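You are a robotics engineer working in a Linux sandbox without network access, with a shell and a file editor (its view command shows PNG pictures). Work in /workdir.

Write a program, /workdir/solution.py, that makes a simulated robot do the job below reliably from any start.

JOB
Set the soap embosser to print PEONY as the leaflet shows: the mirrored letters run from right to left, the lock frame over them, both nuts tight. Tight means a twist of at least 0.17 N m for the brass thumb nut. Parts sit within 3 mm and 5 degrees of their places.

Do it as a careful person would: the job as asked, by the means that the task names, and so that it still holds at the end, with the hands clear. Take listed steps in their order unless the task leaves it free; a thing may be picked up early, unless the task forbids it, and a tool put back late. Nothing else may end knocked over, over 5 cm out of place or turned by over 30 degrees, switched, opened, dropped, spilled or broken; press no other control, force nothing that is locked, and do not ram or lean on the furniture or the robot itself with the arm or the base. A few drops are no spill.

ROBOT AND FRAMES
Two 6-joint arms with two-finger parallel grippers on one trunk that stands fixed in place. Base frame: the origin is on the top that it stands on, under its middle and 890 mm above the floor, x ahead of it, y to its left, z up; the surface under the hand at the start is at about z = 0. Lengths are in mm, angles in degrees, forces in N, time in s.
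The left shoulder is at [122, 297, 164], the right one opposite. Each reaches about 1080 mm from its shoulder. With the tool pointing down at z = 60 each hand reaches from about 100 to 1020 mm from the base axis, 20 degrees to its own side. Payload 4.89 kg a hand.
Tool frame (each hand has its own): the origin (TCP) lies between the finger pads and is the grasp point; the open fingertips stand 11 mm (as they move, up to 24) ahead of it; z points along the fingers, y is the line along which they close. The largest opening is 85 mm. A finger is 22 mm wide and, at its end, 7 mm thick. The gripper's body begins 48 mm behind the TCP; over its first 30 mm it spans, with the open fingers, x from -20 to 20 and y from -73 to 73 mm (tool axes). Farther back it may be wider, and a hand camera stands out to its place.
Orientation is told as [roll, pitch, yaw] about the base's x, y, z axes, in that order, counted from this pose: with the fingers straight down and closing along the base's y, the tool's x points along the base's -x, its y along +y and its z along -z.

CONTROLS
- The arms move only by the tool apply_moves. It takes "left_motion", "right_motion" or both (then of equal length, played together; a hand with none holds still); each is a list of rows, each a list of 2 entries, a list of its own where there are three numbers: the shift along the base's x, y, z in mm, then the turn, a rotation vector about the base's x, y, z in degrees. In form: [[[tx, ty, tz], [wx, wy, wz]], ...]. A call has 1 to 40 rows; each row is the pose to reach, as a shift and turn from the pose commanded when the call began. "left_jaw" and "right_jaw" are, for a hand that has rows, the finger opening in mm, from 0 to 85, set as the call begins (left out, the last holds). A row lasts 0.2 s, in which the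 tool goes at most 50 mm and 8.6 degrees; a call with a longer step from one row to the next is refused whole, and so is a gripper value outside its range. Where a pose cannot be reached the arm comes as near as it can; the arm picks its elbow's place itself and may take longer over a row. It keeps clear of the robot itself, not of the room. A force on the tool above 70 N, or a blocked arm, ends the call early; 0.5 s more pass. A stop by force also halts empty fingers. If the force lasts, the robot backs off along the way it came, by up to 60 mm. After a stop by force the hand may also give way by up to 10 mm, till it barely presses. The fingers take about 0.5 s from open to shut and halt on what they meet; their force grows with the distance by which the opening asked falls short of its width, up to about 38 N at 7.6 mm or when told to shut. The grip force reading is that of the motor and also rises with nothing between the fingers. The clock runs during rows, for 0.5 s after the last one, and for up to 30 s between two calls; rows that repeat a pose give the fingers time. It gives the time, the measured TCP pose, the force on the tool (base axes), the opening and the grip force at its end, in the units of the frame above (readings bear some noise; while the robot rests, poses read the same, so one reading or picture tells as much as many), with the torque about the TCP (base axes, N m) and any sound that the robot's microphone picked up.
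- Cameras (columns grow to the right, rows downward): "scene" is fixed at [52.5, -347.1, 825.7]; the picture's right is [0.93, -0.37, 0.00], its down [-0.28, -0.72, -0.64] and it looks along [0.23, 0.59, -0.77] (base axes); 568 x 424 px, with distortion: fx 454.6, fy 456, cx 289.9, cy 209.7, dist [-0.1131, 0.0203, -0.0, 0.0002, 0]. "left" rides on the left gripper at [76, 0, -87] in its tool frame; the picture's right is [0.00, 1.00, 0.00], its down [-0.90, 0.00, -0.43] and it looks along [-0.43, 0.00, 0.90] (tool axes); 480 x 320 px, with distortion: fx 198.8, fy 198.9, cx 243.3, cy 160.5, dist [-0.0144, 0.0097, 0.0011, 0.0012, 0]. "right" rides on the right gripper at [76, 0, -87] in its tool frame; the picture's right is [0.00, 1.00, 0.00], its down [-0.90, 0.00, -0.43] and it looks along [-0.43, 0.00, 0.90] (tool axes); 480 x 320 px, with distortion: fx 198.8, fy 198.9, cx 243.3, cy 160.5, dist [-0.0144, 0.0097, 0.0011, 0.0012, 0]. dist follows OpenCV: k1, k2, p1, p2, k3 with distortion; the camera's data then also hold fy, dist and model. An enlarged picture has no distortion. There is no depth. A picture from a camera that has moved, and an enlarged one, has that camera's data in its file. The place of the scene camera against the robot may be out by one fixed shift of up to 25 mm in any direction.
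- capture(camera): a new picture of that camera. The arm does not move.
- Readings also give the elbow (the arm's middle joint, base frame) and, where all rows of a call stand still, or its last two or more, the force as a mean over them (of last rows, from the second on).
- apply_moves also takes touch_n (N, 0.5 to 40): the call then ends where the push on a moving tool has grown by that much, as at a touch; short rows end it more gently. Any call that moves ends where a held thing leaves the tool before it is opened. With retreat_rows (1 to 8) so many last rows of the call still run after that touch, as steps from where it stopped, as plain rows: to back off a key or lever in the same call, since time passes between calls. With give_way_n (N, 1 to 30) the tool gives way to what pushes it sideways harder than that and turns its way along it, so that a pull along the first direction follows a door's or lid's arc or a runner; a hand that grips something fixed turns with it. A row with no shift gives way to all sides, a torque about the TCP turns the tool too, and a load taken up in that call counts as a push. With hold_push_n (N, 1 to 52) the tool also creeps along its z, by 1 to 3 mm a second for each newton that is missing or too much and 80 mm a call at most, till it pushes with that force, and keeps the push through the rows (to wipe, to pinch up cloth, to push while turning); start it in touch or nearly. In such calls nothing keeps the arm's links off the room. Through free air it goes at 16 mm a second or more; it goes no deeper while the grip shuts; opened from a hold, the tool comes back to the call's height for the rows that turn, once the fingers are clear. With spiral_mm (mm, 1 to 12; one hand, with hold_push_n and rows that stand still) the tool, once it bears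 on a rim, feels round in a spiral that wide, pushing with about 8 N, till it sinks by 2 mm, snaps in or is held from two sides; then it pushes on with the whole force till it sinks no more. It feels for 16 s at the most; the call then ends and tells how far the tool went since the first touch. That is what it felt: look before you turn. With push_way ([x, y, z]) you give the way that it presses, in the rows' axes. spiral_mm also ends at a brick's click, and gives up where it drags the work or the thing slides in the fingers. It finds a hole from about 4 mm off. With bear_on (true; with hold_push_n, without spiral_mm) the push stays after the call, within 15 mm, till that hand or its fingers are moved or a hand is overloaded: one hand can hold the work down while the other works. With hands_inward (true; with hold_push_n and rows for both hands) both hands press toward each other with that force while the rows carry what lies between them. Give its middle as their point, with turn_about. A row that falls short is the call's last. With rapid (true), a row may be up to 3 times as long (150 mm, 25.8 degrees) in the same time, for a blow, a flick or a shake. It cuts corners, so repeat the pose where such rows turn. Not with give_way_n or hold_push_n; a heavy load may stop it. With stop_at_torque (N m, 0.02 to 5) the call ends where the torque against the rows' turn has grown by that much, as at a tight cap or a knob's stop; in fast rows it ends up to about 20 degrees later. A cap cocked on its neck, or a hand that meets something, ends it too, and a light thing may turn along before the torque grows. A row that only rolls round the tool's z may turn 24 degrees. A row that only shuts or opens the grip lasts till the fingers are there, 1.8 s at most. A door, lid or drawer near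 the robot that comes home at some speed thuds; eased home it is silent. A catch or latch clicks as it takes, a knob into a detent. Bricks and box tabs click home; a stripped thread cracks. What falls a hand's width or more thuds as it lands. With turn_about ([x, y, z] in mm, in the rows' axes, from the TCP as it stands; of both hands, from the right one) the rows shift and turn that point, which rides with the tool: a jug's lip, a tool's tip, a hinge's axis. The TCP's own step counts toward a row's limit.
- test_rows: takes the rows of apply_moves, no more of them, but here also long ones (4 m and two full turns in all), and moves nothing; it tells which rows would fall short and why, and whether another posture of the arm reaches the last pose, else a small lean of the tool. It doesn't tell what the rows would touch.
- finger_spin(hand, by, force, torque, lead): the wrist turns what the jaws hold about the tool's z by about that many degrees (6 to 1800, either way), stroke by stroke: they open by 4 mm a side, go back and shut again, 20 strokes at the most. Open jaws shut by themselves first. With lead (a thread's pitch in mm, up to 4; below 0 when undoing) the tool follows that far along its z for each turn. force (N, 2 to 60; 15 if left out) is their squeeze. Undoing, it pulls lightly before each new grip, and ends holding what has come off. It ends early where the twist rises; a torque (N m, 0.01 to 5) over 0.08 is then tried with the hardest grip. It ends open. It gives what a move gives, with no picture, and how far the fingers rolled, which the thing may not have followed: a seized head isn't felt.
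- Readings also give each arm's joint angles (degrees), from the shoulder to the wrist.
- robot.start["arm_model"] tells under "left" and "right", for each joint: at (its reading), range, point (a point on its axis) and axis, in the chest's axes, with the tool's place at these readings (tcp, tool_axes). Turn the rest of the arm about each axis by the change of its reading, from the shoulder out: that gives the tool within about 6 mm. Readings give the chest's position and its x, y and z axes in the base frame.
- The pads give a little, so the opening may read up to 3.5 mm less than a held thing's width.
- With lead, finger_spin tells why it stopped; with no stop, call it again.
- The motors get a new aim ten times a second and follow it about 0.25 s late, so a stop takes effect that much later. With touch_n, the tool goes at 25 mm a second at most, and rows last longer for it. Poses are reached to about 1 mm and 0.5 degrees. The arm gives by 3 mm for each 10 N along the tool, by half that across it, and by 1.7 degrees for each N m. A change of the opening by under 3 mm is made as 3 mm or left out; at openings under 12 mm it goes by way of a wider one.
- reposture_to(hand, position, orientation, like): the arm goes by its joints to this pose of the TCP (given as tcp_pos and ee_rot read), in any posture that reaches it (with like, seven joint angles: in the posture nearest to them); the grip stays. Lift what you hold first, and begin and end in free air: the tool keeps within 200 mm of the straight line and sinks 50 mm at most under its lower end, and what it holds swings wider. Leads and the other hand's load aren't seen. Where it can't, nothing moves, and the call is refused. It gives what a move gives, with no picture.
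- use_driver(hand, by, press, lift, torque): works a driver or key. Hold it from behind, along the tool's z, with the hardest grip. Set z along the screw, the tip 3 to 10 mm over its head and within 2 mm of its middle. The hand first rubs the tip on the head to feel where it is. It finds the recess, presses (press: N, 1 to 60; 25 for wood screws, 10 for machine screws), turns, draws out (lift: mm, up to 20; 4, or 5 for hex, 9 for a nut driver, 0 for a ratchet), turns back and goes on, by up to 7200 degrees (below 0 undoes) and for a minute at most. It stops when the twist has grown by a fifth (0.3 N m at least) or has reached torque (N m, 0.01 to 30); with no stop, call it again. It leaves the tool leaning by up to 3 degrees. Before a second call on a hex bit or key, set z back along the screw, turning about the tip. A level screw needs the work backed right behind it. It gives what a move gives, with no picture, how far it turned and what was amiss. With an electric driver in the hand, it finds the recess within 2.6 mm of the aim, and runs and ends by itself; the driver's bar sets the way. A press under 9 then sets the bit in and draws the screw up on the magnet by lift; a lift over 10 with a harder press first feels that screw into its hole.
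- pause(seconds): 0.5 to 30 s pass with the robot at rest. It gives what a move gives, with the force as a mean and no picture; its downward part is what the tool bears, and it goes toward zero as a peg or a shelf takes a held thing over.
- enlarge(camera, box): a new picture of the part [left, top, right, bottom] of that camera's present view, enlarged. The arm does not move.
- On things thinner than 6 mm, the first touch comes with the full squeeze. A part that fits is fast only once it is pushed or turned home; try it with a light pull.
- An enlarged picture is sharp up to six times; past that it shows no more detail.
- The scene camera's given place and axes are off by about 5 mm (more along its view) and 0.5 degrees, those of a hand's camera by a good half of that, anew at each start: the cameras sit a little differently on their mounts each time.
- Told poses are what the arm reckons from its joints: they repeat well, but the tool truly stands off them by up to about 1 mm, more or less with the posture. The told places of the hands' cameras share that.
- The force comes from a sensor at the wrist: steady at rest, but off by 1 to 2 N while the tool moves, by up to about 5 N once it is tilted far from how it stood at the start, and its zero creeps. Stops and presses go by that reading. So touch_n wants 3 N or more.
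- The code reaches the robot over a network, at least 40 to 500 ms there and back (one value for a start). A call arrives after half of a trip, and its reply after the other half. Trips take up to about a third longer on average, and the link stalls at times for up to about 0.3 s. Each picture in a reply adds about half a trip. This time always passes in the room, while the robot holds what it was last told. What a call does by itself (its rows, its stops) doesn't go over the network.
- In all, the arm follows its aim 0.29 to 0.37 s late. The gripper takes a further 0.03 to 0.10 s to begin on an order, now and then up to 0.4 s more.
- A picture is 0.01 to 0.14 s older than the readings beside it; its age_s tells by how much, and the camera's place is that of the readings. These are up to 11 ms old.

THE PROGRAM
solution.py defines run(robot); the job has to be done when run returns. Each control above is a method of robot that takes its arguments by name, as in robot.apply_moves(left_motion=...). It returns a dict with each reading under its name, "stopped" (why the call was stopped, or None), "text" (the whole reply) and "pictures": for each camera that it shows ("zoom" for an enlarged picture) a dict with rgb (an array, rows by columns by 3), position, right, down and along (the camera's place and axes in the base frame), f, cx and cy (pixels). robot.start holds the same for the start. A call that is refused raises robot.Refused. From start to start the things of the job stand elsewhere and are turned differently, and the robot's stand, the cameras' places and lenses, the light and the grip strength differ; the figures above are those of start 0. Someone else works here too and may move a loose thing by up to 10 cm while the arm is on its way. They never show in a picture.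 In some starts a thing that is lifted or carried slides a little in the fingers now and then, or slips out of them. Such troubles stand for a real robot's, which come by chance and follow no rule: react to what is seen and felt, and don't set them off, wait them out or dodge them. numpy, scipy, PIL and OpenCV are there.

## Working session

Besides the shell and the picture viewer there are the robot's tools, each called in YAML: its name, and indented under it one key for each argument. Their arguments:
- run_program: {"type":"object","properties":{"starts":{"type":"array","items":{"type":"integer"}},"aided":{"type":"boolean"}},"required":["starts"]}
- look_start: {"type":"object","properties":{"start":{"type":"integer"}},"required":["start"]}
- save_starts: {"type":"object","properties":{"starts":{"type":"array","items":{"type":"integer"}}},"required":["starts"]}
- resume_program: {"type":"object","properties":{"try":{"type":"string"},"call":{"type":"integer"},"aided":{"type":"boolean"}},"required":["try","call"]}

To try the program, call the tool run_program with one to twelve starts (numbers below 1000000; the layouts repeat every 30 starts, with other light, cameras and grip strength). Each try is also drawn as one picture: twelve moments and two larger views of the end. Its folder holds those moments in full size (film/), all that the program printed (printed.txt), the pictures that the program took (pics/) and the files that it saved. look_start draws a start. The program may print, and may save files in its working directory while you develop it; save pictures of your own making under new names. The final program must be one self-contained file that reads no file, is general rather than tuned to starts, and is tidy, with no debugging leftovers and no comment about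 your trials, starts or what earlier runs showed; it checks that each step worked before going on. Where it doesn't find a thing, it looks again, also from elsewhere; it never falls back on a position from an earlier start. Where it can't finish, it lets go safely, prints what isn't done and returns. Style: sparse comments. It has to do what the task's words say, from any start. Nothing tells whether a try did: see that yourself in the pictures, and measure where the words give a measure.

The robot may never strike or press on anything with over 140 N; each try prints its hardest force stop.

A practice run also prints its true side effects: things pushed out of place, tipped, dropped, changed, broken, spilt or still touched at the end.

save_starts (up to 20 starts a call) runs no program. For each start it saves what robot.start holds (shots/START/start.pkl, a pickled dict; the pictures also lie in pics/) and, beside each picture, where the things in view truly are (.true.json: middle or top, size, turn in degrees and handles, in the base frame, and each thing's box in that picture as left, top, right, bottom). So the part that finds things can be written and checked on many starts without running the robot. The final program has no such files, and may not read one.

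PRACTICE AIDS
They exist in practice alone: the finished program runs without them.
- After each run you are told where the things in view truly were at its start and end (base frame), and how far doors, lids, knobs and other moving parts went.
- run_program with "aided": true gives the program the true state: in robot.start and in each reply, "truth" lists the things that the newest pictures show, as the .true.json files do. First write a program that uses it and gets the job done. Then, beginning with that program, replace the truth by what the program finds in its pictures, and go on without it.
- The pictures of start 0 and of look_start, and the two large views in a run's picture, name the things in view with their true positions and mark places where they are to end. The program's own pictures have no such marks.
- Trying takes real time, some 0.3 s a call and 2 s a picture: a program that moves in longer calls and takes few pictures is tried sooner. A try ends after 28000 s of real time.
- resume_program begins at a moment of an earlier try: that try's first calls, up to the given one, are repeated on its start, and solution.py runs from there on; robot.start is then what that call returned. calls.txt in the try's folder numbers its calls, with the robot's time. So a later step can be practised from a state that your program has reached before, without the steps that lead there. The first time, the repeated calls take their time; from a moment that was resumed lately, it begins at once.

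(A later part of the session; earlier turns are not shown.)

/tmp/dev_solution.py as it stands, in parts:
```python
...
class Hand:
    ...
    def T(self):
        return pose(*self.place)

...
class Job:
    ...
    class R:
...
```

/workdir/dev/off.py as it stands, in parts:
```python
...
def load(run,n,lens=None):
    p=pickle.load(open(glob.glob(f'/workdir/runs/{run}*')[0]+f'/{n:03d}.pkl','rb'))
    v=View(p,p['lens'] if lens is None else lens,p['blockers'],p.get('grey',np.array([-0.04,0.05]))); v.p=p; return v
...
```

run_program:
  starts: [15,19,29,8,23,26]
  aided: true

```text
start 15: the program ran to its end; ended at 1233 s after 587 calls; force stops 0; side effects: none; picture: runs/040_start15/film.png
truly, at the start (base frame, mm): embosser base middle [345.0, -12.0, 18.0], turned -107.0 degrees; letter p block middle [302.0, 351.0, 21.0], turned -21.0 degrees; letter e block middle [258.0, 310.0, 21.0], turned -143.0 degrees; letter o block middle [265.0, 223.0, 21.0], turned -92.0 degrees; letter n block middle [362.0, 275.0, 21.0], turned -68.0 degrees; letter y block middle [307.0, 228.0, 21.0], turned 130.0 degrees; lock frame middle [355.0, -261.0, 19.0], turned -100.0 degrees; brass thumb nut middle [301.0, -216.0, 16.0], turned 100.0 degrees; brass thumb nut middle [276.0, -314.0, 16.0], turned 137.0 degrees; soap embosser leaflet middle [573.0, 165.0, 133.0], turned -94.0 degrees; soap loaf middle [608.0, -254.0, 49.0], turned 14.0 degrees; soap loaf middle [579.0, -161.0, 49.0], turned 14.0 degrees; letter t block middle [345.0, 319.0, 21.0], turned -94.0 degrees; scrap tub middle [650.0, -490.0, 40.0], turned -87.0 degrees; letter board middle [305.0, 295.0, 4.0], turned -90.0 degrees; lock frame board middle [315.0, -254.0, 8.0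], turned -100.0 degrees
truly, at the end (base frame, mm): embosser base middle [346.0, -13.0, 18.0], turned -107.0 degrees; letter p block middle [335.0, -45.0, 27.0], turned -106.0 degrees; letter e block middle [340.0, -28.0, 27.0], turned -107.0 degrees; letter o block middle [346.0, -12.0, 27.0], turned -107.0 degrees; letter n block middle [350.0, 4.0, 27.0], turned -107.0 degrees; letter y block middle [355.0, 20.0, 27.0], turned -106.0 degrees; lock frame middle [346.0, -12.0, 25.0], turned -107.0 degrees; brass thumb nut middle [323.0, -87.0, 42.0], turned -55.0 degrees; brass thumb nut middle [368.0, 62.0, 42.0], turned 43.0 degrees
truly, parts that move: soap box flap turns from 0 (shut) to 135 (open) degrees: 135 at the start, 135 to 135 on the way, 135 at the end
While setting the letter P: dropped on purpose
While setting the letter E: dropped on purpose
While setting the letter O: dropped on purpose
While setting the letter N: dropped on purpose
While setting the letter N: it is not where it was
While setting the letter Y: dropped on purpose
While setting the letter Y: it is not where it was
While setting the letter Y: it is not where it was
While laying the lock frame: dropped on purpose
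While starting the nut at the P end: dropped on purpose
While starting the nut at the Y end: dropped on purpose
The embosser is set to PEONY and both nuts are tight.

start 19: the program ran to its end; ended at 2784 s after 985 calls; force stops 0; side effects: none; picture: runs/040_start19/film.png
truly, at the start (base frame, mm): embosser base middle [288.0, -79.0, 18.0], turned -156.0 degrees; letter p block middle [303.0, 142.0, 21.0], turned -169.0 degrees; letter e block middle [341.0, 249.0, 21.0], turned -170.0 degrees; letter o block middle [354.0, 129.0, 21.0], turned -99.0 degrees; letter n block middle [307.0, 217.0, 21.0], turned -21.0 degrees; letter y block middle [348.0, 162.0, 21.0], turned -87.0 degrees; lock frame middle [353.0, -352.0, 19.0], turned -94.0 degrees; brass thumb nut middle [263.0, -279.0, 16.0], turned -82.0 degrees; brass thumb nut middle [271.0, -412.0, 16.0], turned 83.0 degrees; soap embosser leaflet middle [583.0, 51.0, 133.0], turned -99.0 degrees; soap loaf middle [608.0, -354.0, 49.0], turned 14.0 degrees; soap loaf middle [579.0, -261.0, 49.0], turned 14.0 degrees; letter t block middle [348.0, 210.0, 21.0], turned -93.0 degrees; scrap tub middle [650.0, -590.0, 40.0], turned -87.0 degrees; soap box flap middle [555.0, -748.0, 117.0], turned to 135.0 degrees (shut 0.0, open 135.0); letter board middle [308.0, 186.0, 4.0], turned -89.0 degrees
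truly, at the end (base frame, mm): embosser base middle [288.0, -79.0, 18.0], turned -156.0 degrees; letter p block middle [297.0, -327.0, 21.0], turned 93.0 degrees; letter e block middle [273.0, -86.0, 27.0], turned -156.0 degrees; letter o block middle [288.0, -79.0, 27.0], turned -157.0 degrees; letter n block middle [303.0, -72.0, 27.0], turned 23.0 degrees; letter y block middle [319.0, -65.0, 27.0], turned -157.0 degrees; lock frame middle [287.0, -79.0, 25.0], turned 24.0 degrees; brass thumb nut middle [216.0, -110.0, 42.0], turned 41.0 degrees; brass thumb nut middle [360.0, -48.0, 42.0], turned 2.0 degrees
truly, parts that move: soap box flap turns from 0 (shut) to 135 (open) degrees: 135 at the start, 135 to 135 on the way, 135 at the end
While setting the letter P: dropped on purpose
While setting the letter P: the fingers did not close on it
While setting the letter P: it is not where it was
While setting the letter P: it was not found
While setting the letter P: the fingers did not close on it
While setting the letter P: it was not found
While setting the letter E: dropped on purpose
While setting the letter O: dropped on purpose
While setting the letter N: dropped on purpose
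While setting the letter Y: dropped on purpose
While laying the lock frame: dropped on purpose
While laying the lock frame: there was no room to set it down
While laying the lock frame: there was no room to set it down
While starting the nut at the P end: dropped on purpose
While starting the nut at the Y end: dropped on purpose
The embosser is set to PEONY and both nuts are tight.

start 29: the program ran to its end; ended at 1081 s after 570 calls; force stops 0; side effects: none; picture: runs/040_start29/film.png
truly, at the start (base frame, mm): embosser base middle [309.0, -48.0, 18.0], turned -127.0 degrees; letter p block middle [362.0, 122.0, 21.0], turned -14.0 degrees; letter e block middle [294.0, 213.0, 21.0], turned 43.0 degrees; letter o block middle [295.0, 124.0, 21.0], turned -29.0 degrees; letter n block middle [332.0, 272.0, 21.0], turned -83.0 degrees; letter y block middle [339.0, 177.0, 21.0], turned -84.0 degrees; lock frame middle [352.0, -350.0, 19.0], turned -91.0 degrees; brass thumb nut middle [263.0, -308.0, 16.0], turned -91.0 degrees; brass thumb nut middle [261.0, -388.0, 16.0], turned -91.0 degrees; soap embosser leaflet middle [556.0, 49.0, 133.0], turned -90.0 degrees; soap loaf middle [579.0, -261.0, 49.0], turned 14.0 degrees; letter t block middle [336.0, 224.0, 21.0], turned -90.0 degrees; soap loaf middle [608.0, -354.0, 49.0], turned 14.0 degrees; letter board middle [298.0, 198.0, 4.0], turned -86.0 degrees; letter l block middle [259.0, 171.0, 21.0], turned -84.0 degrees; lock frame board middle [312.0, -349.0, 8.0], turned -91.0 degrees
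truly, at the end (base frame, mm): embosser base middle [308.0, -47.0, 18.0], turned -127.0 degrees; letter p block middle [288.0, -75.0, 27.0], turned -126.0 degrees; letter e block middle [298.0, -61.0, 27.0], turned -127.0 degrees; letter o block middle [309.0, -47.0, 27.0], turned -128.0 degrees; letter n block middle [319.0, -34.0, 27.0], turned -128.0 degrees; letter y block middle [329.0, -20.0, 27.0], turned -127.0 degrees; lock frame middle [309.0, -48.0, 25.0], turned 53.0 degrees; brass thumb nut middle [261.0, -109.0, 42.0], turned -161.0 degrees; brass thumb nut middle [356.0, 15.0, 42.0], turned 165.0 degrees
truly, parts that move: soap box flap turns from 0 (shut) to 135 (open) degrees: 135 at the start, 135 to 135 on the way, 135 at the end
While setting the letter P: dropped on purpose
While setting the letter P: it is not where it was
While setting the letter E: dropped on purpose
While setting the letter O: dropped on purpose
While setting the letter N: dropped on purpose
While setting the letter Y: dropped on purpose
While laying the lock frame: dropped on purpose
While laying the lock frame: it is not where it was
While starting the nut at the P end: dropped on purpose
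While starting the nut at the Y end: dropped on purpose
The embosser is set to PEONY and both nuts are tight.

start 8: the program ran to its end; ended at 811 s after 489 calls; force stops 0; side effects: none; picture: runs/040_start8/film.png
truly, at the start (base frame, mm): embosser base middle [295.0, 55.0, 18.0], turned 110.0 degrees; letter p block middle [349.0, 216.0, 21.0], turned -98.0 degrees; letter e block middle [314.0, 256.0, 21.0], turned -15.0 degrees; letter o block middle [249.0, 228.0, 21.0], turned 119.0 degrees; letter n block middle [297.0, 313.0, 21.0], turned 102.0 degrees; letter y block middle [354.0, 264.0, 21.0], turned -94.0 degrees; lock frame middle [357.0, -230.0, 19.0], turned -91.0 degrees; brass thumb nut middle [287.0, -177.0, 16.0], turned -122.0 degrees; brass thumb nut middle [276.0, -295.0, 16.0], turned -34.0 degrees; soap embosser leaflet middle [565.0, 150.0, 133.0], turned -90.0 degrees; soap loaf middle [579.0, -161.0, 49.0], turned 14.0 degrees; soap loaf middle [608.0, -254.0, 49.0], turned 14.0 degrees; letter t block middle [358.0, 311.0, 21.0], turned -100.0 degrees; letter board middle [316.0, 291.0, 4.0], turned -96.0 degrees; letter l block middle [274.0, 272.0, 21.0], turned -94.0 degrees; lock frame board middle [317.0, -230.0, 8.0], turned -91.0 degrees
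truly, at the end (base frame, mm): embosser base middle [295.0, 55.0, 18.0], turned 110.0 degrees; letter p block middle [307.0, 23.0, 27.0], turned -70.0 degrees; letter e block middle [301.0, 39.0, 27.0], turned -70.0 degrees; letter o block middle [295.0, 56.0, 27.0], turned 110.0 degrees; letter n block middle [289.0, 72.0, 27.0], turned 110.0 degrees; letter y block middle [284.0, 87.0, 27.0], turned -70.0 degrees; lock frame middle [295.0, 56.0, 25.0], turned 110.0 degrees; brass thumb nut middle [322.0, -18.0, 42.0], turned 86.0 degrees; brass thumb nut middle [268.0, 129.0, 42.0], turned -99.0 degrees
While setting the letter P: dropped on purpose
While setting the letter E: dropped on purpose
While setting the letter O: dropped on purpose
While setting the letter N: dropped on purpose
While setting the letter Y: dropped on purpose
While laying the lock frame: dropped on purpose
While starting the nut at the P end: dropped on purpose
While starting the nut at the Y end: dropped on purpose
The embosser is set to PEONY and both nuts are tight.

start 23: the program ran to its end; ended at 1479 s after 895 calls; force stops 0; side effects: none; picture: runs/040_start23/film.png
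truly, at the start (base frame, mm): embosser base middle [261.0, 15.0, 18.0], turned 4.0 degrees; letter p block middle [345.0, 223.0, 21.0], turned -92.0 degrees; letter e block middle [278.0, 325.0, 21.0], turned 16.0 degrees; letter o block middle [248.0, 236.0, 21.0], turned 61.0 degrees; letter n block middle [345.0, 367.0, 21.0], turned -87.0 degrees; letter y block middle [311.0, 259.0, 21.0], turned -115.0 degrees; lock frame middle [357.0, -227.0, 19.0], turned -85.0 degrees; brass thumb nut middle [255.0, -218.0, 16.0], turned 51.0 degrees; brass thumb nut middle [305.0, -270.0, 16.0], turned 172.0 degrees; soap loaf middle [608.0, -254.0, 49.0], turned 14.0 degrees; soap loaf middle [579.0, -161.0, 49.0], turned 14.0 degrees; soap embosser leaflet middle [528.0, 139.0, 133.0], turned -87.0 degrees; letter t block middle [345.0, 319.0, 21.0], turned -94.0 degrees; letter board middle [305.0, 295.0, 4.0], turned -90.0 degrees; letter l block middle [265.0, 271.0, 21.0], turned -88.0 degrees; letter m block middle [265.0, 367.0, 21.0], turned -87.0 degrees
truly, at the end (base frame, mm): embosser base middle [261.0, 15.0, 18.0], turned 4.0 degrees; letter p block middle [227.0, 13.0, 27.0], turned -176.0 degrees; letter e block middle [244.0, 14.0, 27.0], turned -176.0 degrees; letter o block middle [261.0, 15.0, 27.0], turned 3.0 degrees; letter n block middle [278.0, 16.0, 27.0], turned 4.0 degrees; letter y block middle [295.0, 17.0, 27.0], turned -177.0 degrees; lock frame middle [261.0, 15.0, 25.0], turned -177.0 degrees; brass thumb nut middle [339.0, 20.0, 42.0], turned 94.0 degrees; brass thumb nut middle [183.0, 10.0, 42.0], turned 106.0 degrees
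truly, parts that move: soap box flap turns from 0 (shut) to 135 (open) degrees: 135 at the start, 135 to 135 on the way, 135 at the end
While setting the letter P: dropped on purpose
While setting the letter E: it is not where it was
While setting the letter E: dropped on purpose
While setting the letter O: dropped on purpose
While setting the letter N: dropped on purpose
While setting the letter N: there was no room to set it down
While setting the letter Y: dropped on purpose
While setting the letter Y: the left arm did not get there: None
While laying the lock frame: dropped on purpose
While laying the lock frame: it was not found
While laying the lock frame: it was not found
While laying the lock frame: it was not found
While starting the nut at the P end: dropped on purpose
While starting the nut at the Y end: dropped on purpose
The embosser is set to PEONY and both nuts are tight.

start 26: the program ran to its end; ended at 1120 s after 461 calls; force stops 0; side effects: none; picture: runs/040_start26/film.png
truly, at the start (base frame, mm): embosser base middle [251.0, 120.0, 18.0], turned 41.0 degrees; letter p block middle [250.0, 316.0, 21.0], turned 54.0 degrees; letter e block middle [342.0, 465.0, 21.0], turned -176.0 degrees; letter o block middle [289.0, 329.0, 21.0], turned -27.0 degrees; letter n block middle [313.0, 467.0, 21.0], turned -176.0 degrees; letter y block middle [303.0, 421.0, 21.0], turned -170.0 degrees; lock frame middle [332.0, -154.0, 19.0], turned -89.0 degrees; brass thumb nut middle [273.0, -80.0, 16.0], turned -134.0 degrees; soap loaf middle [579.0, -61.0, 49.0], turned 14.0 degrees; soap embosser leaflet middle [562.0, 248.0, 133.0], turned -82.0 degrees; soap loaf middle [608.0, -154.0, 49.0], turned 14.0 degrees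; wire drying rack middle [254.0, 656.0, 11.0], turned -89.0 degrees; lock frame board middle [292.0, -154.0, 8.0], turned -89.0 degrees; sponge middle [550.0, 830.0, 16.0]
truly, at the end (base frame, mm): embosser base middle [251.0, 120.0, 18.0], turned 41.0 degrees; letter p block middle [226.0, 97.0, 27.0], turned -139.0 degrees; letter e block middle [238.0, 109.0, 27.0], turned -139.0 degrees; letter o block middle [251.0, 121.0, 27.0], turned 42.0 degrees; letter n block middle [264.0, 132.0, 27.0], turned 41.0 degrees; letter y block middle [264.0, 422.0, 21.0], turned 90.0 degrees; lock frame middle [332.0, -154.0, 19.0], turned -89.0 degrees; brass thumb nut middle [273.0, -80.0, 16.0], turned -134.0 degrees; brass thumb nut middle [245.0, -140.0, 16.0], turned 175.0 degrees; letter m block middle [265.0, 467.0, 21.0], turned -87.0 degrees; letter l block middle [265.0, 371.0, 21.0], turned -88.0 degrees; letter board middle [305.0, 395.0, 4.0], turned -90.0 degrees; letter t block middle [349.0, 418.0, 21.0], turned -90.0 degrees; wire drying rack middle [254.0, 656.0, 11.0], turned -89.0 degrees; soap embosser leaflet middle [562.0, 248.0, 133.0], turned -82.0 degrees
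While setting the letter P: dropped on purpose
While setting the letter E: dropped on purpose
While setting the letter O: dropped on purpose
While setting the letter N: dropped on purpose
While setting the letter Y: dropped on purpose
While setting the letter Y: the left arm did not get there: None
While setting the letter Y: the left arm did not get there: None
While setting the letter Y: the left arm did not get there: None
While setting the letter Y: the left arm did not get there: None
While setting the letter Y: the left arm did not get there: None
While setting the letter Y: the left arm did not get there: None
While setting the letter Y: the left arm did not get there: None
While setting the letter Y: the left arm did not get there: None
While laying the lock frame: the left arm did not get there: None
While laying the lock frame: the left arm did not get there: None
While laying the lock frame: the left arm did not get there: None
While laying the lock frame: the left arm did not get there: None
While laying the lock frame: the left arm did not get there: None
While laying the lock frame: the left arm did not get there: None
While laying the lock frame: the left arm did not get there: None
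While laying the lock frame: the left arm did not get there: None
While laying the lock frame: the left arm did not get there: None
While clearing the hands: the left arm did not get there: None
Not done: starting the nut at the P end; starting the nut at the Y end
```

```bash
cd /workdir; cp final_v1.py solution.py; grep -v "  read" runs/040_start26/log.txt | grep -n "DROP letter Y" ; grep -v "  read" runs/040_start26/log.txt | sed -n '/DROP letter Y/,$p' | cut -c1-260 | head -60; tail -42 runs/040_start26/calls.txt | cut -c1-300 | head -30
```

```text
282:[349 918s p155] DROP letter Y 2 10 <-217.74 -171.44 49.67 | -28.46 0.00 -0.10>
[349 918s p155] DROP letter Y 2 10 <-217.74 -171.44 49.67 | -28.46 0.00 -0.10>
[352 921s p156]    TRUTH letter y block [323.0, 411.0, 15.0] 87 [8.0, 23.0]
[352 921s p156] TROUBLE dropped on purpose
[361 938s p161] identify letter Y 0 <259.96 377.43 -0.00 | 2.10 0.00 -0.00> 0.09 
[361 938s p161] identify letter Y 1 <265.99 364.27 15.46 | 4.15 8.09 -27.68> 0.10 
[361 938s p161] identify letter Y 2 <252.83 375.25 5.33 | 6.90 21.56 13.15> 0.20 
[361 938s p161] identify letter Y 3 <269.24 370.00 7.94 | -87.55 0.00 -0.00> 0.19 
[362 938s p162] identify letter Y 0 <316.39 413.09 8.00 | 5.41 0.00 -0.00> 0.06 
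[362 938s p162] identify letter Y 1 <321.78 410.50 7.97 | -169.99 0.00 -0.00> 0.27 
[362 938s p162] identify letter Y 2 <350.64 422.94 -0.00 | -6.49 0.00 0.00> 0.16 
[362 938s p162] identify letter Y 3 <345.69 412.54 8.00 | 98.49 -0.00 -0.00> 0.18 
[363 938s p163] identify letter Y 0 <345.67 420.47 -0.00 | -24.57 -0.00 0.00> 0.10 
[363 938s p163] identify letter Y 1 <347.88 432.69 8.00 | -91.91 -0.00 -0.00> 0.11 
[363 938s p163] identify letter Y 2 <324.73 416.14 8.00 | -75.70 -0.00 0.00> 0.21 
[363 938s p163] identify letter Y 3 <346.10 415.89 0.01 | -84.32 -0.00 0.00> 0.55 
[364 938s p164] identify letter Y 0 <156.10 333.00 -0.00 | -2.02 0.00 -0.00> 0.05 
[364 938s p164] identify letter Y 1 <154.70 335.33 -0.01 | 171.35 0.00 0.00> 0.12 
[364 938s p164] identify letter Y 2 <162.88 343.48 -0.00 | 174.84 -0.00 -0.00> 0.10 
[364 938s p164] identify letter Y 3 <142.47 363.26 -0.00 | -36.24 -0.00 -0.00> 0.09 
[365 938s p165] identify letter Y 0 <117.83 371.71 0.00 | 2.57 0.00 -0.00> 0.06 
[365 938s p165] identify letter Y 1 <138.25 350.32 0.00 | -144.82 -0.00 0.00> 0.10 
[365 938s p165] identify letter Y 2 <159.98 343.89 -0.01 | -8.49 -0.00 -0.00> 0.09 
[365 938s p165] identify letter Y 3 <147.88 360.57 8.00 | -35.50 0.00 0.00> 0.08 
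[370 970s p169] identify letter Y 0 <278.88 141.68 19.96 | -138.62 -0.00 -0.00> 0.18 
[370 970s p169] identify letter Y 1 <275.01 134.84 36.76 | -49.10 3.95 -42.38> 0.17 
[370 970s p169] identify letter Y 2 <277.85 143.06 20.00 | -49.60 -0.00 0.00> 0.23 
[370 970s p169] identify letter Y 3 <272.05 132.48 20.00 | -155.22 -0.00 -0.00> 0.45 
[371 970s p170] identify letter Y 0 <240.87 105.81 38.23 | -2.57 23.04 7.32> 0.10 
[371 970s p170] identify letter Y 1 <274.67 95.74 -0.00 | -64.42 0.00 -0.00> 0.06 
[371 970s p170] identify letter Y 2 <243.57 107.34 20.00 | 135.95 -0.00 -0.00> 0.22 
[371 970s p170] identify letter Y 3 <255.23 122.99 7.69 | 40.22 -11.56 6.96> 0.20 
[372 970s p171] identify letter Y 0 <232.59 102.97 20.80 | 5.71 15.48 1.58> 0.11 
[372 970s p171] identify letter Y 1 <236.89 103.65 20.00 | -2.78 0.00 -0.00> 0.10 
[372 970s p171] identify letter Y 2 <243.58 107.36 20.00 | 136.00 -0.00 -0.00> 0.21 
[372 970s p171] identify letter Y 3 <251.44 112.60 14.21 | 44.66 -17.71 -6.55> 0.17 
[373 970s p172] identify letter Y 0 <265.00 -5.80 8.00 | 0.00 0.00 0.00> 0.00 
[373 970s p172] identify letter Y 1 <247.07 -34.54 16.71 | -90.98 -27.92 -16.19> 0.02 
[373 970s p172] identify letter Y 2 <282.09 -32.20 8.00 | 1.44 -0.00 0.00> 0.06 
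[373 970s p172] identify letter Y 3 <240.52 -29.07 0.00 | -4.52 0.00 0.00> 0.02 
[374 970s p173] identify letter Y 0 <131.53 8.69 0.00 | -3.98 -0.00 -0.00> 0.03 
[374 970s p173] identify letter Y 1 <153.24 42.87 20.00 | -109.51 -0.00 0.00> 0.01 
[374 970s p173] identify letter Y 2 <139.55 26.31 8.00 | 174.38 -0.00 0.00> 0.05 
[374 970s p173] identify letter Y 3 <141.38 27.87 -0.00 | 79.12 0.00 -0.00> 0.02 
[379 1007s p177] identify letter Y 0 <314.71 402.53 2.40 | 10.01 10.56 -13.00> 0.08 
[379 1007s p177] identify letter Y 1 <322.33 409.55 7.95 | -170.92 0.00 0.00> 0.88 
[379 1007s p177] identify letter Y 2 <349.50 420.95 -0.01 | 2.43 0.00 -0.00> 0.54 
[379 1007s p177] identify letter Y 3 <325.18 415.45 0.00 | 11.35 0.00 -0.00> 0.44 
[380 1007s p178] spots 0.11 <330.00 358.00 8.00 | -90.00 0.00 0.00> 0.11 <332.00 358.00 8.00 | -90.00 0.00 0.00> 0.11 <334.00 358.00 8.00 | -90.00 0.00 0.00> 0.11 <330.00 264.00 8.00 | 90.00 0.00 0.00> 0.11 <332.00 264.00 8.00 | 90.00 0.00 0.00> 0.11 <334.00 2
[380 1007s p178] refused left 3.96 <337.37 411.95 35.39 | -170.92 -25.00 0.00> <334.00 283.19 38.96 | 90.00 60.00 -0.00>
[380 1007s p178] refused left 4.01 <337.37 411.95 35.39 | -170.92 -25.00 0.00> <334.00 338.81 38.96 | -90.00 60.00 0.00>
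[380 1007s p178] grip left 6.65 <327.27 410.34 37.65 | 9.08 -0.00 -0.00> <330.00 363.00 37.70 | 90.00 0.00 0.00> 19 0
[382 1023s p179] hover <323.42 409.75 8.20 | -170.20 -0.00 -0.00> 0.96
[385 1029s p179] at grasp <-0.22 -0.37 -0.10 | -0.10 -0.10 -0.10>
[386 1030s p179] held 18.80 <-5.00 -0.00 -30.39 | -180.00 0.00 0.00>
[390 1040s p179] set down <329.90 358.04 8.22 | -90.10 -0.10 0.20> 18.80
[397 1049s p183] identify letter Y 0 <332.89 356.69 7.98 | 0.34 -0.00 -0.00> 0.09 
[397 1049s p183] identify letter Y 1 <330.22 356.40 8.00 | -90.54 0.00 0.00> 0.96 
[397 1049s p183] identify letter Y 2 <325.03 349.90 0.50 | -1.20 11.22 -6.92> 0.43 
[397 1049s p183] identify letter Y 3 <332.90 354.87 0.00 | 0.29 -0.00 -0.00> 0.10 
[398 1049s p184] spots 0.23 <190.00 500.00 8.00 | -90.00 0.00 0.00> 0.33 <282.00 420.00 8.00 | 90.00 0.00 0.00> 0.33 <264.00 420.00 8.00 | 90.00 0.00 0.00> 0.33 <266.00 420.00 8.00 | 90.00 0.00 0.00> 0.33 <282.00 420.00 8.00 | -90.00 0.00 0.00> 0.33 <264.00 42
420 1072.2 s apply_moves
421 1074.1 s apply_moves
422 1075.4 s apply_moves
423 1083.1 s apply_moves
424 1085.8 s apply_moves
425 1088.9 s apply_moves
426 1090.8 s apply_moves
427 1093.1 s apply_moves
428 1093.5 s enlarge
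429 1094.7 s apply_moves
430 1095.1 s enlarge
431 1096.3 s apply_moves
432 1096.6 s enlarge
433 1097.9 s apply_moves
434 1098.2 s enlarge
435 1099.4 s apply_moves
436 1099.8 s enlarge
437 1101.0 s apply_moves
438 1101.3 s enlarge
439 1102.5 s apply_moves
440 1102.9 s enlarge
441 1104.1 s apply_moves
442 1104.4 s enlarge
443 1105.7 s apply_moves
444 1106.0 s enlarge
445 1107.2 s apply_moves
446 1107.5 s enlarge
447 1108.7 s apply_moves
448 1109.0 s enlarge
449 1110.2 s apply_moves
```

```bash
cd /workdir; grep -v "  read" runs/040_start23/log.txt | sed -n '/DROP letter Y/,$p' | cut -c1-220 | head -130
```

```text
[288 573s p102] DROP letter Y 7 13 <-47.84 -106.41 49.73 | 27.64 -0.20 0.00>
[291 575s p103]    TRUTH letter y block [296.0, 116.0, 7.0] 90 [0.0, 14.0]
[291 575s p103] TROUBLE dropped on purpose
[297 577s p108] identify letter Y 0 <295.75 17.62 19.97 | -176.36 -0.00 0.00> 0.17 
[297 577s p108] identify letter Y 1 <294.81 23.68 39.52 | 102.73 -27.51 -14.74> 0.14 
[297 577s p108] identify letter Y 2 <282.27 17.55 20.00 | -86.56 -0.00 -0.00> 0.23 
[297 577s p108] identify letter Y 3 <296.16 18.20 9.69 | -175.93 2.10 1.75> 0.20 
[298 577s p109] identify letter Y 0 <300.37 111.63 2.09 | -1.06 6.37 -0.89> 0.10 
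[298 577s p109] identify letter Y 1 <295.82 115.79 8.00 | -0.97 0.00 -0.00> 0.57 
[298 577s p109] identify letter Y 2 <294.02 110.58 3.27 | -3.42 19.87 -16.40> 0.63 
[298 577s p109] identify letter Y 3 <302.24 105.77 19.87 | -1.12 6.35 -6.56> 0.12 
[299 577s p110] spots 0.27 <210.00 151.50 8.00 | -90.00 0.00 0.00> 0.33 <252.00 217.50 8.00 | 90.00 0.00 0.00> 0.33 <254.00 217.50 8.00 | 90.00 0.00 0.00> 0.33 <256.00 217.50 8.00 | 90.00 0.00 0.00> 0.33 <258.00 217.50 8
[299 577s p110] grip left 5.34 <293.47 119.65 36.26 | 3.45 -4.20 -15.44> <210.00 133.68 35.85 | -90.00 60.00 0.00> 13.50 0
[301 598s p111] hover <287.08 117.20 21.81 | -2.99 -16.78 1.51> 0.65
[303 600s p112] hover <287.38 112.94 19.16 | -3.44 -24.35 -10.89> 0.64
[305 603s p113] hover <288.74 113.01 16.56 | -4.26 -25.95 -15.42> 0.64
[306 606s p113] TROUBLE the left arm did not get there: None
[314 612s p118] identify letter Y 0 <296.03 17.85 19.99 | -176.31 -0.00 0.00> 0.13 
[314 612s p118] identify letter Y 1 <291.42 19.66 13.17 | -86.32 -1.15 -10.31> 0.12 
[314 612s p118] identify letter Y 2 <282.32 20.03 19.99 | -86.03 0.00 -0.00> 0.19 
[314 612s p118] identify letter Y 3 <296.89 18.25 -0.56 | -176.23 0.44 0.31> 0.22 
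[315 612s p119] identify letter Y 0 <301.50 114.47 7.99 | -0.86 -0.00 -0.00> 0.09 
[315 612s p119] identify letter Y 1 <296.19 114.48 -0.04 | -0.66 -0.00 -0.00> 0.69 
[315 612s p119] identify letter Y 2 <293.58 120.61 9.63 | 4.22 16.29 24.16> 0.67 vetoed
[315 612s p119] identify letter Y 3 <299.14 117.27 -0.01 | 89.81 0.00 0.00> 0.43 
[316 612s p120] spots 0.33 <236.00 247.10 8.00 | 90.00 0.00 0.00> 0.33 <254.00 247.10 8.00 | 90.00 0.00 0.00> 0.33 <252.00 247.10 8.00 | 90.00 0.00 0.00> 0.33 <238.00 247.10 8.00 | -90.00 0.00 0.00> 0.33 <256.00 247.10 8
[316 612s p120] grip left 6.71 <280.96 114.66 27.39 | -0.66 -25.00 -0.00> <238.00 227.91 38.96 | -90.00 60.00 0.00> 19 0
[318 632s p121] hover <297.45 114.95 0.03 | -0.84 0.00 -0.00> 0.87
[321 637s p121] at grasp <-0.20 0.32 0.35 | 0.03 0.10 0.11>
[322 639s p121] held 18.80 <2.15 0.00 -31.84 | 0.00 25.00 0.00>
[326 651s p121] set down <238.47 253.83 19.76 | -91.59 85.10 -1.17> 18.80
[334 661s p125] identify letter Y 0 <238.41 244.86 7.98 | 89.66 0.00 -0.00> 0.96 
[334 661s p125] grip left 0.59 <238.40 241.86 42.18 | -90.34 -0.00 0.00> <298.14 16.41 48.20 | 3.66 0.00 0.00> 19 0
[336 670s p126] hover <239.15 245.00 8.09 | 89.68 -0.00 0.00> 0.98
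[339 675s p126] at grasp <0.19 0.37 -0.19 | 0.02 0.10 -0.40>
[340 677s p126] held 18.80 <-3.33 -0.00 -34.19 | -180.00 0.00 0.00>
[343 682s p127]    truth in hand letter y block [ -4.4  -0.2 -21.6] yaw 0 tilt 1
[343 682s p127] check_hold 18.80 [-0.39 -0.96  0.01] <-3.72 -0.96 -34.18 | -179.97 -0.10 -0.02> 0.93
[344 682s p128]    truth in hand letter y block [ -4.4   0.8 -21.6] yaw 1 tilt 1
[344 682s p128] sight_base <261.15 13.86 0.19 | -176.32 0.00 -0.00> 0.78
[351 694s p128] lowered <-0.46 0.28 0.02 | -0.25 0.10 -0.12> [-1.6, 1.2, 5.2]
[356 699s p130] sight_base <261.10 14.00 0.28 | -176.28 0.00 -0.00> 0.89
[356 699s p130] gauge letter Y <-0.53 0.35 -0.06 | -0.08 -0.08 0.07> 0.96
[356 699s p130] STATE {'grey': [[-0.051, 0.029], [-0.054, 0.037]], 'lens': [[-0.462, 1.758, -3.59, -0.017, -0.371, -0.025, 0.257, -0.131, -0.491], [1.977, -0.754, -0.117, -0.147, 0.207, -0.072, 0.581, 0.031, 0.194]], 'ax
[362 712s p132] identify lock frame 0 <354.12 -226.24 14.92 | 90.77 0.00 -0.00> 0.83 
[362 712s p132] grip right 1.07 <354.12 -226.24 38.62 | 90.77 0.00 -0.00> <261.10 14.00 44.70 | 3.72 0.00 0.00> 40 0
[364 718s p133] hover <353.76 -226.73 15.11 | -89.25 -0.00 -0.00> 0.97
[367 722s p133] at grasp <-0.06 0.36 -0.61 | -0.25 -0.00 -0.30>
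[368 724s p133] held 40.10 <0.06 -0.00 -23.09 | -180.00 0.00 0.00>
[370 730s p133] DROP lock frame 21 22 <-0.31 0.01 50.01 | -0.12 0.10 0.00>
[373 733s p134]    TRUTH lock frame [261.0, 16.0, 25.0] 0 [21.0, 29.0]
[373 733s p134] TROUBLE dropped on purpose
[379 735s p139] identify lock frame 0 <262.90 15.17 20.93 | -176.23 0.00 0.00> 0.94 vetoed
[380 735s p140] identify lock frame 0 <262.97 15.19 20.93 | 3.77 -0.00 -0.00> 0.92 vetoed
[381 735s p141] identify lock frame 0 <262.87 15.26 20.98 | 3.77 -0.00 -0.00> 0.90 vetoed
[382 735s p142] identify lock frame 0 <262.91 15.32 20.92 | 3.78 -0.00 -0.00> 0.92 vetoed
[383 735s p143] identify lock frame 0 <262.95 15.19 20.93 | 3.77 -0.00 -0.00> 0.92 vetoed
[384 735s p144] identify lock frame 0 <262.94 15.24 20.93 | 3.78 -0.00 -0.00> 0.92 vetoed
[385 735s p145] identify lock frame 0 <263.03 15.22 20.94 | 3.79 -0.00 -0.00> 0.90 vetoed
[386 735s p146] identify lock frame 0 <262.93 15.20 20.93 | 3.78 -0.00 -0.00> 0.93 vetoed
[387 735s p147] identify lock frame 0 <262.92 15.23 20.98 | 3.75 0.00 -0.00> 0.96 vetoed
[388 735s p148] identify lock frame 0 <262.84 15.25 20.99 | 3.72 0.00 -0.00> 0.96 vetoed
[393 744s p152] identify lock frame 0 <262.69 15.43 20.97 | 3.74 -0.00 0.00> 0.95 vetoed
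[394 744s p153] identify lock frame 0 <262.59 15.34 20.98 | 3.74 -0.00 0.00> 0.94 vetoed
[395 744s p154] identify lock frame 0 <262.70 15.41 20.97 | 3.74 -0.00 0.00> 0.95 vetoed
[396 744s p155] identify lock frame 0 <262.69 15.32 20.97 | 3.75 -0.00 0.00> 0.95 vetoed
[397 744s p156] identify lock frame 0 <262.69 15.43 20.97 | 3.74 -0.00 0.00> 0.95 vetoed
[398 744s p157] identify lock frame 0 <262.68 15.30 20.97 | 3.74 -0.00 0.00> 0.94 vetoed
[399 744s p158] identify lock frame 0 <262.70 15.30 20.98 | 3.74 -0.00 0.00> 0.93 vetoed
[400 744s p159] identify lock frame 0 <262.66 15.27 21.02 | 3.75 0.00 0.00> 0.96 vetoed
[401 744s p160] identify lock frame 0 <262.67 15.27 20.97 | 3.74 -0.00 0.00> 0.93 vetoed
[407 761s p164] identify lock frame 0 <261.48 14.69 21.19 | 3.94 -0.35 -1.16> 0.71 vetoed
[408 761s p165] identify lock frame 0 <267.75 22.73 30.60 | 3.75 -0.12 1.58> 0.46 
[409 761s p166] identify lock frame 0 <211.55 11.57 21.04 | 3.81 0.00 -0.00> 0.11 
[410 761s p167] identify lock frame 0 <261.52 15.03 21.58 | 4.09 -0.55 -1.04> 0.71 vetoed
[411 761s p168] identify lock frame 0 <254.98 372.58 15.01 | -0.06 -0.00 0.00> 0.08 
[412 761s p169] identify lock frame 0 <261.54 14.96 21.50 | 4.06 -0.50 -1.06> 0.70 vetoed
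[413 761s p170] identify lock frame 0 <261.47 14.69 21.16 | 3.94 -0.35 -1.17> 0.68 vetoed
[414 761s p171] identify lock frame 0 <267.43 23.50 37.90 | 3.92 -0.43 -26.42> 0.47 
[415 761s p172] identify lock frame 0 <267.47 23.42 37.83 | 3.77 -0.21 -26.52> 0.46 
[419 781s p174] identify lock frame 0 <321.16 -317.45 30.86 | 2.03 -14.23 5.08> 0.07 
[420 781s p175] identify lock frame 0 <246.12 -293.22 -0.00 | 86.29 0.00 0.00> 0.02 
[421 781s p176] identify lock frame 0 <254.93 -298.81 26.52 | 86.97 -19.31 7.70> 0.04 
[425 795s p178] identify lock frame 0 <186.99 346.81 7.99 | 92.93 -0.00 -0.00> 0.07 
[426 795s p179] identify lock frame 0 <294.78 517.29 0.52 | 89.89 -6.92 1.56> 0.10 
[427 795s p180] identify lock frame 0 <286.26 568.00 -0.01 | 90.20 0.00 -0.00> 0.42 
[432 802s p184] identify lock frame 0 <261.08 14.49 20.95 | -176.28 0.00 0.00> 0.93 vetoed
[433 802s p185] identify lock frame 0 <261.05 14.59 20.95 | 3.72 -0.00 -0.00> 0.92 vetoed
[434 802s p186] identify lock frame 0 <260.99 14.59 20.95 | 3.72 -0.00 -0.00> 0.93 vetoed
[435 802s p187] identify lock frame 0 <261.17 14.51 20.98 | 3.72 -0.00 -0.00> 0.93 vetoed
[436 802s p188] identify lock frame 0 <261.06 14.58 20.95 | 3.72 -0.00 -0.00> 0.93 vetoed
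[437 802s p189] identify lock frame 0 <261.02 14.55 20.95 | 3.72 -0.00 -0.00> 0.93 vetoed
[438 802s p190] identify lock frame 0 <261.18 14.60 20.98 | 3.72 -0.00 -0.00> 0.91 vetoed
[439 802s p191] identify lock frame 0 <261.04 14.56 20.95 | 3.72 -0.00 -0.00> 0.92 vetoed
[440 802s p192] identify lock frame 0 <260.99 14.53 21.01 | 3.79 -0.00 -0.00> 0.93 vetoed
[441 802s p193] identify lock frame 0 <394.58 24.86 15.02 | 6.61 0.00 -0.00> 0.08 
[446 812s p197] identify lock frame 0 <260.67 14.44 20.94 | -176.21 0.00 -0.00> 0.96 vetoed
[447 812s p198] identify lock frame 0 <260.69 14.46 20.93 | 3.79 -0.00 0.00> 0.95 vetoed
[448 812s p199] identify lock frame 0 <260.66 14.44 20.99 | 3.77 -0.00 0.00> 0.94 vetoed
[449 812s p200] identify lock frame 0 <260.69 14.44 20.94 | 3.78 -0.00 0.00> 0.95 vetoed
[450 812s p201] identify lock frame 0 <260.67 14.45 20.93 | 3.78 -0.00 0.00> 0.95 vetoed
[451 812s p202] identify lock frame 0 <260.69 14.44 21.00 | 3.79 -0.00 0.00> 0.94 vetoed
[452 812s p203] identify lock frame 0 <260.69 14.43 20.94 | 3.78 -0.00 0.00> 0.96 vetoed
[453 812s p204] identify lock frame 0 <260.69 14.46 20.93 | 3.78 -0.00 0.00> 0.95 vetoed
[454 812s p205] identify lock frame 0 <260.68 14.49 20.93 | 3.79 -0.00 0.00> 0.96 vetoed
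[455 812s p206] identify lock frame 0 <260.64 14.49 21.01 | 3.77 -0.00 0.00> 0.95 vetoed
[460 822s p210] identify lock frame 0 <271.58 515.27 -0.00 | 91.28 -0.00 0.00> 0.11 
[461 822s p211] identify lock frame 0 <306.99 367.82 21.18 | -0.65 -2.21 -1.23> 0.07 
[462 822s p212] identify lock frame 0 <271.61 512.30 -0.00 | 91.30 -0.00 -0.00> 0.42 
[463 822s p213] identify lock frame 0 <259.88 506.19 15.06 | 91.27 -0.00 0.00> 0.12 
[464 822s p214] identify lock frame 0 <290.44 506.75 14.99 | 92.83 -0.00 0.00> 0.11 
[465 822s p215] identify lock frame 0 <259.94 506.10 15.05 | 91.27 -0.00 0.00> 0.41 
[466 822s p216] identify lock frame 0 <259.91 506.10 15.06 | 91.25 -0.00 0.00> 0.12 
[467 822s p217] identify lock frame 0 <276.09 506.57 14.96 | 91.31 0.00 -0.00> 0.11 
[468 822s p218] identify lock frame 0 <290.71 506.80 14.97 | 92.45 0.00 -0.00> 0.12 
[474 844s p222] identify lock frame 0 <327.34 -306.13 20.19 | 4.68 1.62 -0.58> 0.08 
[475 844s p223] identify lock frame 0 <236.45 -432.27 8.00 | 90.02 -0.00 -0.00> 0.05 
[476 844s p224] identify lock frame 0 <305.00 -410.13 0.00 | 0.10 0.00 -0.00> 0.08 
[477 844s p225] identify lock frame 0 <327.22 -306.20 20.22 | 4.67 1.37 -0.94> 0.08 
[478 844s p226] identify lock frame 0 <217.53 -297.16 8.00 | 104.02 0.00 -0.00> 0.03 
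[479 844s p227] identify lock frame 0 <305.01 -410.15 0.00 | 0.08 0.00 -0.00> 0.08 
[480 844s p228] identify lock frame 0 <327.52 -306.16 20.16 | 4.62 2.00 -1.03> 0.09 
[481 844s p229] identify lock frame 0 <324.33 -306.87 15.02 | 5.30 -0.00 -0.00> 0.09 
[482 844s p230] identify lock frame 0 <328.37 -306.49 15.02 | 5.01 -0.00 -0.00> 0.09 
[488 868s p234] identify lock frame 0 <295.09 489.23 0.00 | 90.94 0.00 -0.00> 0.09 
[489 868s p235] identify lock frame 0 <213.42 593.29 -0.02 | -88.63 -0.00 0.00> 0.11 
[490 868s p236] identify lock frame 0 <314.58 422.30 15.00 | 177.98 -0.00 -0.00> 0.08 
[491 868s p237] identify lock frame 0 <293.70 567.25 -0.07 | 90.79 0.00 -0.00> 0.09 
[492 868s p238] identify lock frame 0 <337.82 417.43 8.00 | -0.11 0.00 -0.00> 0.07 
[493 868s p239] identify lock frame 0 <216.35 592.26 8.00 | 91.37 0.00 -0.00> 0.12 
```

```bash
cd /workdir; grep -v "  read" runs/040_start26/log.txt | sed -n '/398 1049s/,$p' | cut -c1-240 | head -30; python - <<'EOF'
import pickle,glob
from scipy.spatial.transform import Rotation as R
import numpy as np
for n in range(185,194):
    p=pickle.load(open(f'/workdir/runs/040_start26/{n:03d}.pkl','rb')); T=p['T']; print(n,p['hand'],T[:3,3].round(1),R.from_matrix(T[:3,:3]).as_euler('xyz',degrees=True)[::-1].round(1),p['gap'])
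EOF
ls runs/040_start26 | grep -v pkl; sed -n 398,426p runs/040_start26/calls.txt
```

```text
[398 1049s p184] spots 0.23 <190.00 500.00 8.00 | -90.00 0.00 0.00> 0.33 <282.00 420.00 8.00 | 90.00 0.00 0.00> 0.33 <264.00 420.00 8.00 | 90.00 0.00 0.00> 0.33 <266.00 420.00 8.00 | 90.00 0.00 0.00> 0.33 <282.00 420.00 8.00 | -90.00 0.00 0
[398 1049s p184] grip left 6.88 <330.37 371.62 35.43 | -90.54 -25.00 0.00> <264.00 439.19 38.96 | 90.00 60.00 -0.00> 19 0
[400 1066s p185] hover <330.43 356.22 8.17 | -90.33 0.00 0.00> 0.95
[403 1072s p185] at grasp <-0.17 -0.41 -0.47 | 0.03 0.10 -0.09>
[404 1074s p185] held 19.20 <2.39 0.00 -30.91 | 0.00 25.00 0.00>
[408 1089s p185] set down <263.84 413.79 20.09 | 91.03 84.80 1.11> 18.80
[410 1093s p185] TROUBLE the left arm did not get there: None
[412 1095s p186] TROUBLE the left arm did not get there: None
[414 1096s p187] TROUBLE the left arm did not get there: None
[416 1098s p188] TROUBLE the left arm did not get there: None
[418 1099s p189] TROUBLE the left arm did not get there: None
[420 1101s p190] TROUBLE the left arm did not get there: None
[422 1102s p191] TROUBLE the left arm did not get there: None
[424 1104s p192] TROUBLE the left arm did not get there: None
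[425 1104s p193] GIVEN UP setting the letter Y
[426 1106s p193] TROUBLE the left arm did not get there: None
[428 1107s p194] TROUBLE the left arm did not get there: None
[430 1109s p195] TROUBLE the left arm did not get there: None
[432 1110s p196] TROUBLE the left arm did not get there: None
[434 1112s p197] TROUBLE the left arm did not get there: None
[436 1114s p198] TROUBLE the left arm did not get there: None
[438 1115s p199] TROUBLE the left arm did not get there: None
[440 1117s p200] TROUBLE the left arm did not get there: None
[442 1118s p201] TROUBLE the left arm did not get there: None
[443 1118s p202] GIVEN UP laying the lock frame
[444 1120s p202] TROUBLE the left arm did not get there: None
[444 1120s p202] end, cpu 387.51
185 left [329.4 361.9  60.6] [-90.6   0.   -0.2] 29.6
186 left [263.8 438.9  89.3] [89.7 44.6 -0.5] 28.8
187 left [263.5 439.   90.2] [89.7 44.6 -0.5] 28.8
188 left [263.5 439.   90.1] [89.7 44.6 -0.5] 28.8
189 left [263.5 439.   90.2] [89.7 44.6 -0.5] 28.8
190 left [263.5 439.   90.1] [89.7 44.6 -0.5] 28.8
191 left [263.5 439.   90.2] [89.7 44.6 -0.5] 28.8
192 left [263.5 439.   90.2] [89.7 44.6 -0.5] 28.8
193 left [263.5 439.   90.1] [89.7 44.6 -0.5] 28.8
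calls.txt
film
film.png
log.txt
pics
printed.txt
solution.py
398 1023.6 s enlarge
399 1025.2 s apply_moves
400 1026.9 s apply_moves
401 1028.6 s apply_moves
402 1030.5 s apply_moves
403 1031.8 s apply_moves
404 1036.1 s apply_moves
405 1037.4 s apply_moves
406 1040.3 s apply_moves
407 1042.3 s apply_moves
408 1043.8 s apply_moves
409 1048.6 s apply_moves
410 1048.9 s enlarge
411 1050.8 s enlarge
412 1052.2 s enlarge
413 1053.5 s enlarge
414 1060.3 s enlarge
415 1060.8 s test_rows
416 1065.9 s apply_moves
417 1066.4 s enlarge
418 1069.0 s apply_moves
419 1070.5 s apply_moves
420 1072.2 s apply_moves
421 1074.1 s apply_moves
422 1075.4 s apply_moves
423 1083.1 s apply_moves
424 1085.8 s apply_moves
425 1088.9 s apply_moves
426 1090.8 s apply_moves
```

```bash
cd /workdir; grep -v "  read" runs/040_start19/log.txt | sed -n '/DROP letter P/,/GIVEN/p' | grep -v "identify.* 0\.[0-5][0-9] $" | cut -c1-200 | head -120
```

```text
[39 90s p16] DROP letter P 6 9 <-1.47 -50.57 50.07 | -3.24 -0.04 0.20>
[42 93s p17]    TRUTH letter p block [294.0, -16.0, 7.0] 90 [0.0, 14.0]
[42 93s p17] TROUBLE dropped on purpose
[49 96s p23] identify letter P 1 <292.77 -16.35 -0.05 | -145.62 -0.00 -0.00> 0.97 
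[50 96s p24] spots 0.33 <332.00 -209.80 8.00 | 90.00 0.00 0.00> 0.33 <330.00 -209.80 8.00 | 90.00 0.00 0.00> 0.33 <336.00 -209.80 8.00 | 90.00 0.00 0.00> 0.33 <332.00 -209.80 8.00 | -90.00 0.00 0.00> 
[50 96s p24] grip left 7.45 <305.34 -7.75 27.38 | -145.62 -25.00 -0.00> <336.00 -190.61 38.96 | 90.00 60.00 -0.00> 19 0
[52 121s p25] hover <292.90 -15.97 -0.09 | -145.98 0.00 -0.00> 0.85
[54 125s p25] BLOCKED 11.66
[55 127s p25] grip left 11.68 <292.90 -15.97 29.32 | -55.98 0.00 0.00> <336.00 -209.80 37.41 | 0.00 0.00 0.00> 26 0
[58 133s p26] hover <291.76 -13.01 8.01 | -145.82 -0.00 -0.00> 0.79
[60 136s p27] hover <291.73 -12.97 8.03 | -145.75 -0.00 -0.00> 0.83
[63 141s p27] at grasp <-0.49 -0.43 -0.65 | 0.35 -0.10 0.10>
[65 145s p27] TROUBLE the fingers did not close on it
[74 151s p33] identify letter P 1 <296.04 -15.39 0.01 | -145.56 0.00 -0.00> 0.75 vetoed
[74 151s p33] identify letter P 2 <296.25 -11.41 11.37 | -149.10 0.72 -21.07> 0.60 
[108 296s p58] identify letter P 1 <297.54 -12.11 7.98 | -145.26 0.00 0.00> 0.73 vetoed
[123 360s p72] identify letter P 1 <294.08 -12.21 2.39 | -145.49 0.28 -34.78> 0.81 vetoed
[129 387s p77] identify letter P 2 <267.68 158.93 1.68 | 177.62 -2.67 3.12> 0.61 vetoed
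[134 387s p82] identify letter P 3 <308.73 220.82 7.99 | -20.09 -0.00 -0.00> 0.82 vetoed
[136 387s p84] identify letter P 3 <304.84 210.03 19.97 | -20.38 -0.62 -33.33> 0.80 
[137 387s p85] spots 0.33 <240.00 204.40 8.00 | 90.00 0.00 0.00> 0.33 <242.00 204.40 8.00 | 90.00 0.00 0.00> 0.33 <254.00 204.40 8.00 | 90.00 0.00 0.00> 0.33 <240.00 204.40 8.00 | -90.00 0.00 0.00> 0.
[138 446s p85] grip right 9.56 <299.45 234.12 51.30 | -5.95 -21.28 -36.13> <254.00 181.14 37.19 | -90.00 60.00 0.00> 26 0
[140 452s p86] hover <329.94 209.89 8.00 | -3.33 0.00 -0.00> 0.17
[140 452s p86] TROUBLE it is not where it was
[171 531s p112] identify letter P 1 <296.17 -15.46 0.01 | -145.35 -0.00 0.00> 0.84 vetoed
[207 660s p141] identify letter P 1 <296.74 -16.19 -0.37 | -144.26 1.74 2.96> 0.79 vetoed
[223 748s p155] identify letter P 1 <296.33 -15.29 -0.04 | -144.98 -0.00 -0.00> 0.93 vetoed
[240 795s p169] TROUBLE it was not found
[289 977s p207] identify letter P 1 <296.40 -14.43 0.03 | -145.07 -0.00 -0.00> 0.88 
[290 977s p208] spots 0.18 <190.00 15.70 8.00 | -90.00 0.00 0.00> 0.18 <192.00 15.70 8.00 | -90.00 0.00 0.00> 0.18 <194.00 15.70 8.00 | -90.00 0.00 0.00> 0.26 <232.00 11.70 8.00 | 90.00 0.00 0.00> 0.3
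[290 977s p208] grip right 8.78 <296.40 -14.43 29.44 | -55.07 0.00 -0.00> <194.00 15.70 37.41 | 0.00 0.00 0.00> 26 0
[292 1002s p209] hover <293.92 -11.45 8.00 | -144.78 -0.00 0.00> 0.76
[294 1004s p210] hover <294.26 -11.81 8.03 | -144.83 -0.00 -0.00> 0.76
[297 1010s p210] at grasp <0.27 -0.13 0.45 | -0.07 0.20 -0.30>
[299 1014s p210] TROUBLE the fingers did not close on it
[308 1020s p216] identify letter P 1 <295.87 -14.41 -0.01 | -145.42 0.00 -0.00> 0.73 vetoed
[342 1164s p242] identify letter P 1 <297.60 -11.61 8.00 | -145.31 0.00 0.00> 0.74 vetoed
[357 1232s p256] identify letter P 1 <296.40 -15.16 -0.04 | -145.85 0.00 -0.00> 0.71 vetoed
[368 1260s p266] identify letter P 3 <305.62 217.10 -0.34 | -20.03 3.60 -2.79> 0.64 vetoed
[394 1394s p286] TROUBLE it was not found
[395 1394s p287] GIVEN UP setting the letter P
```

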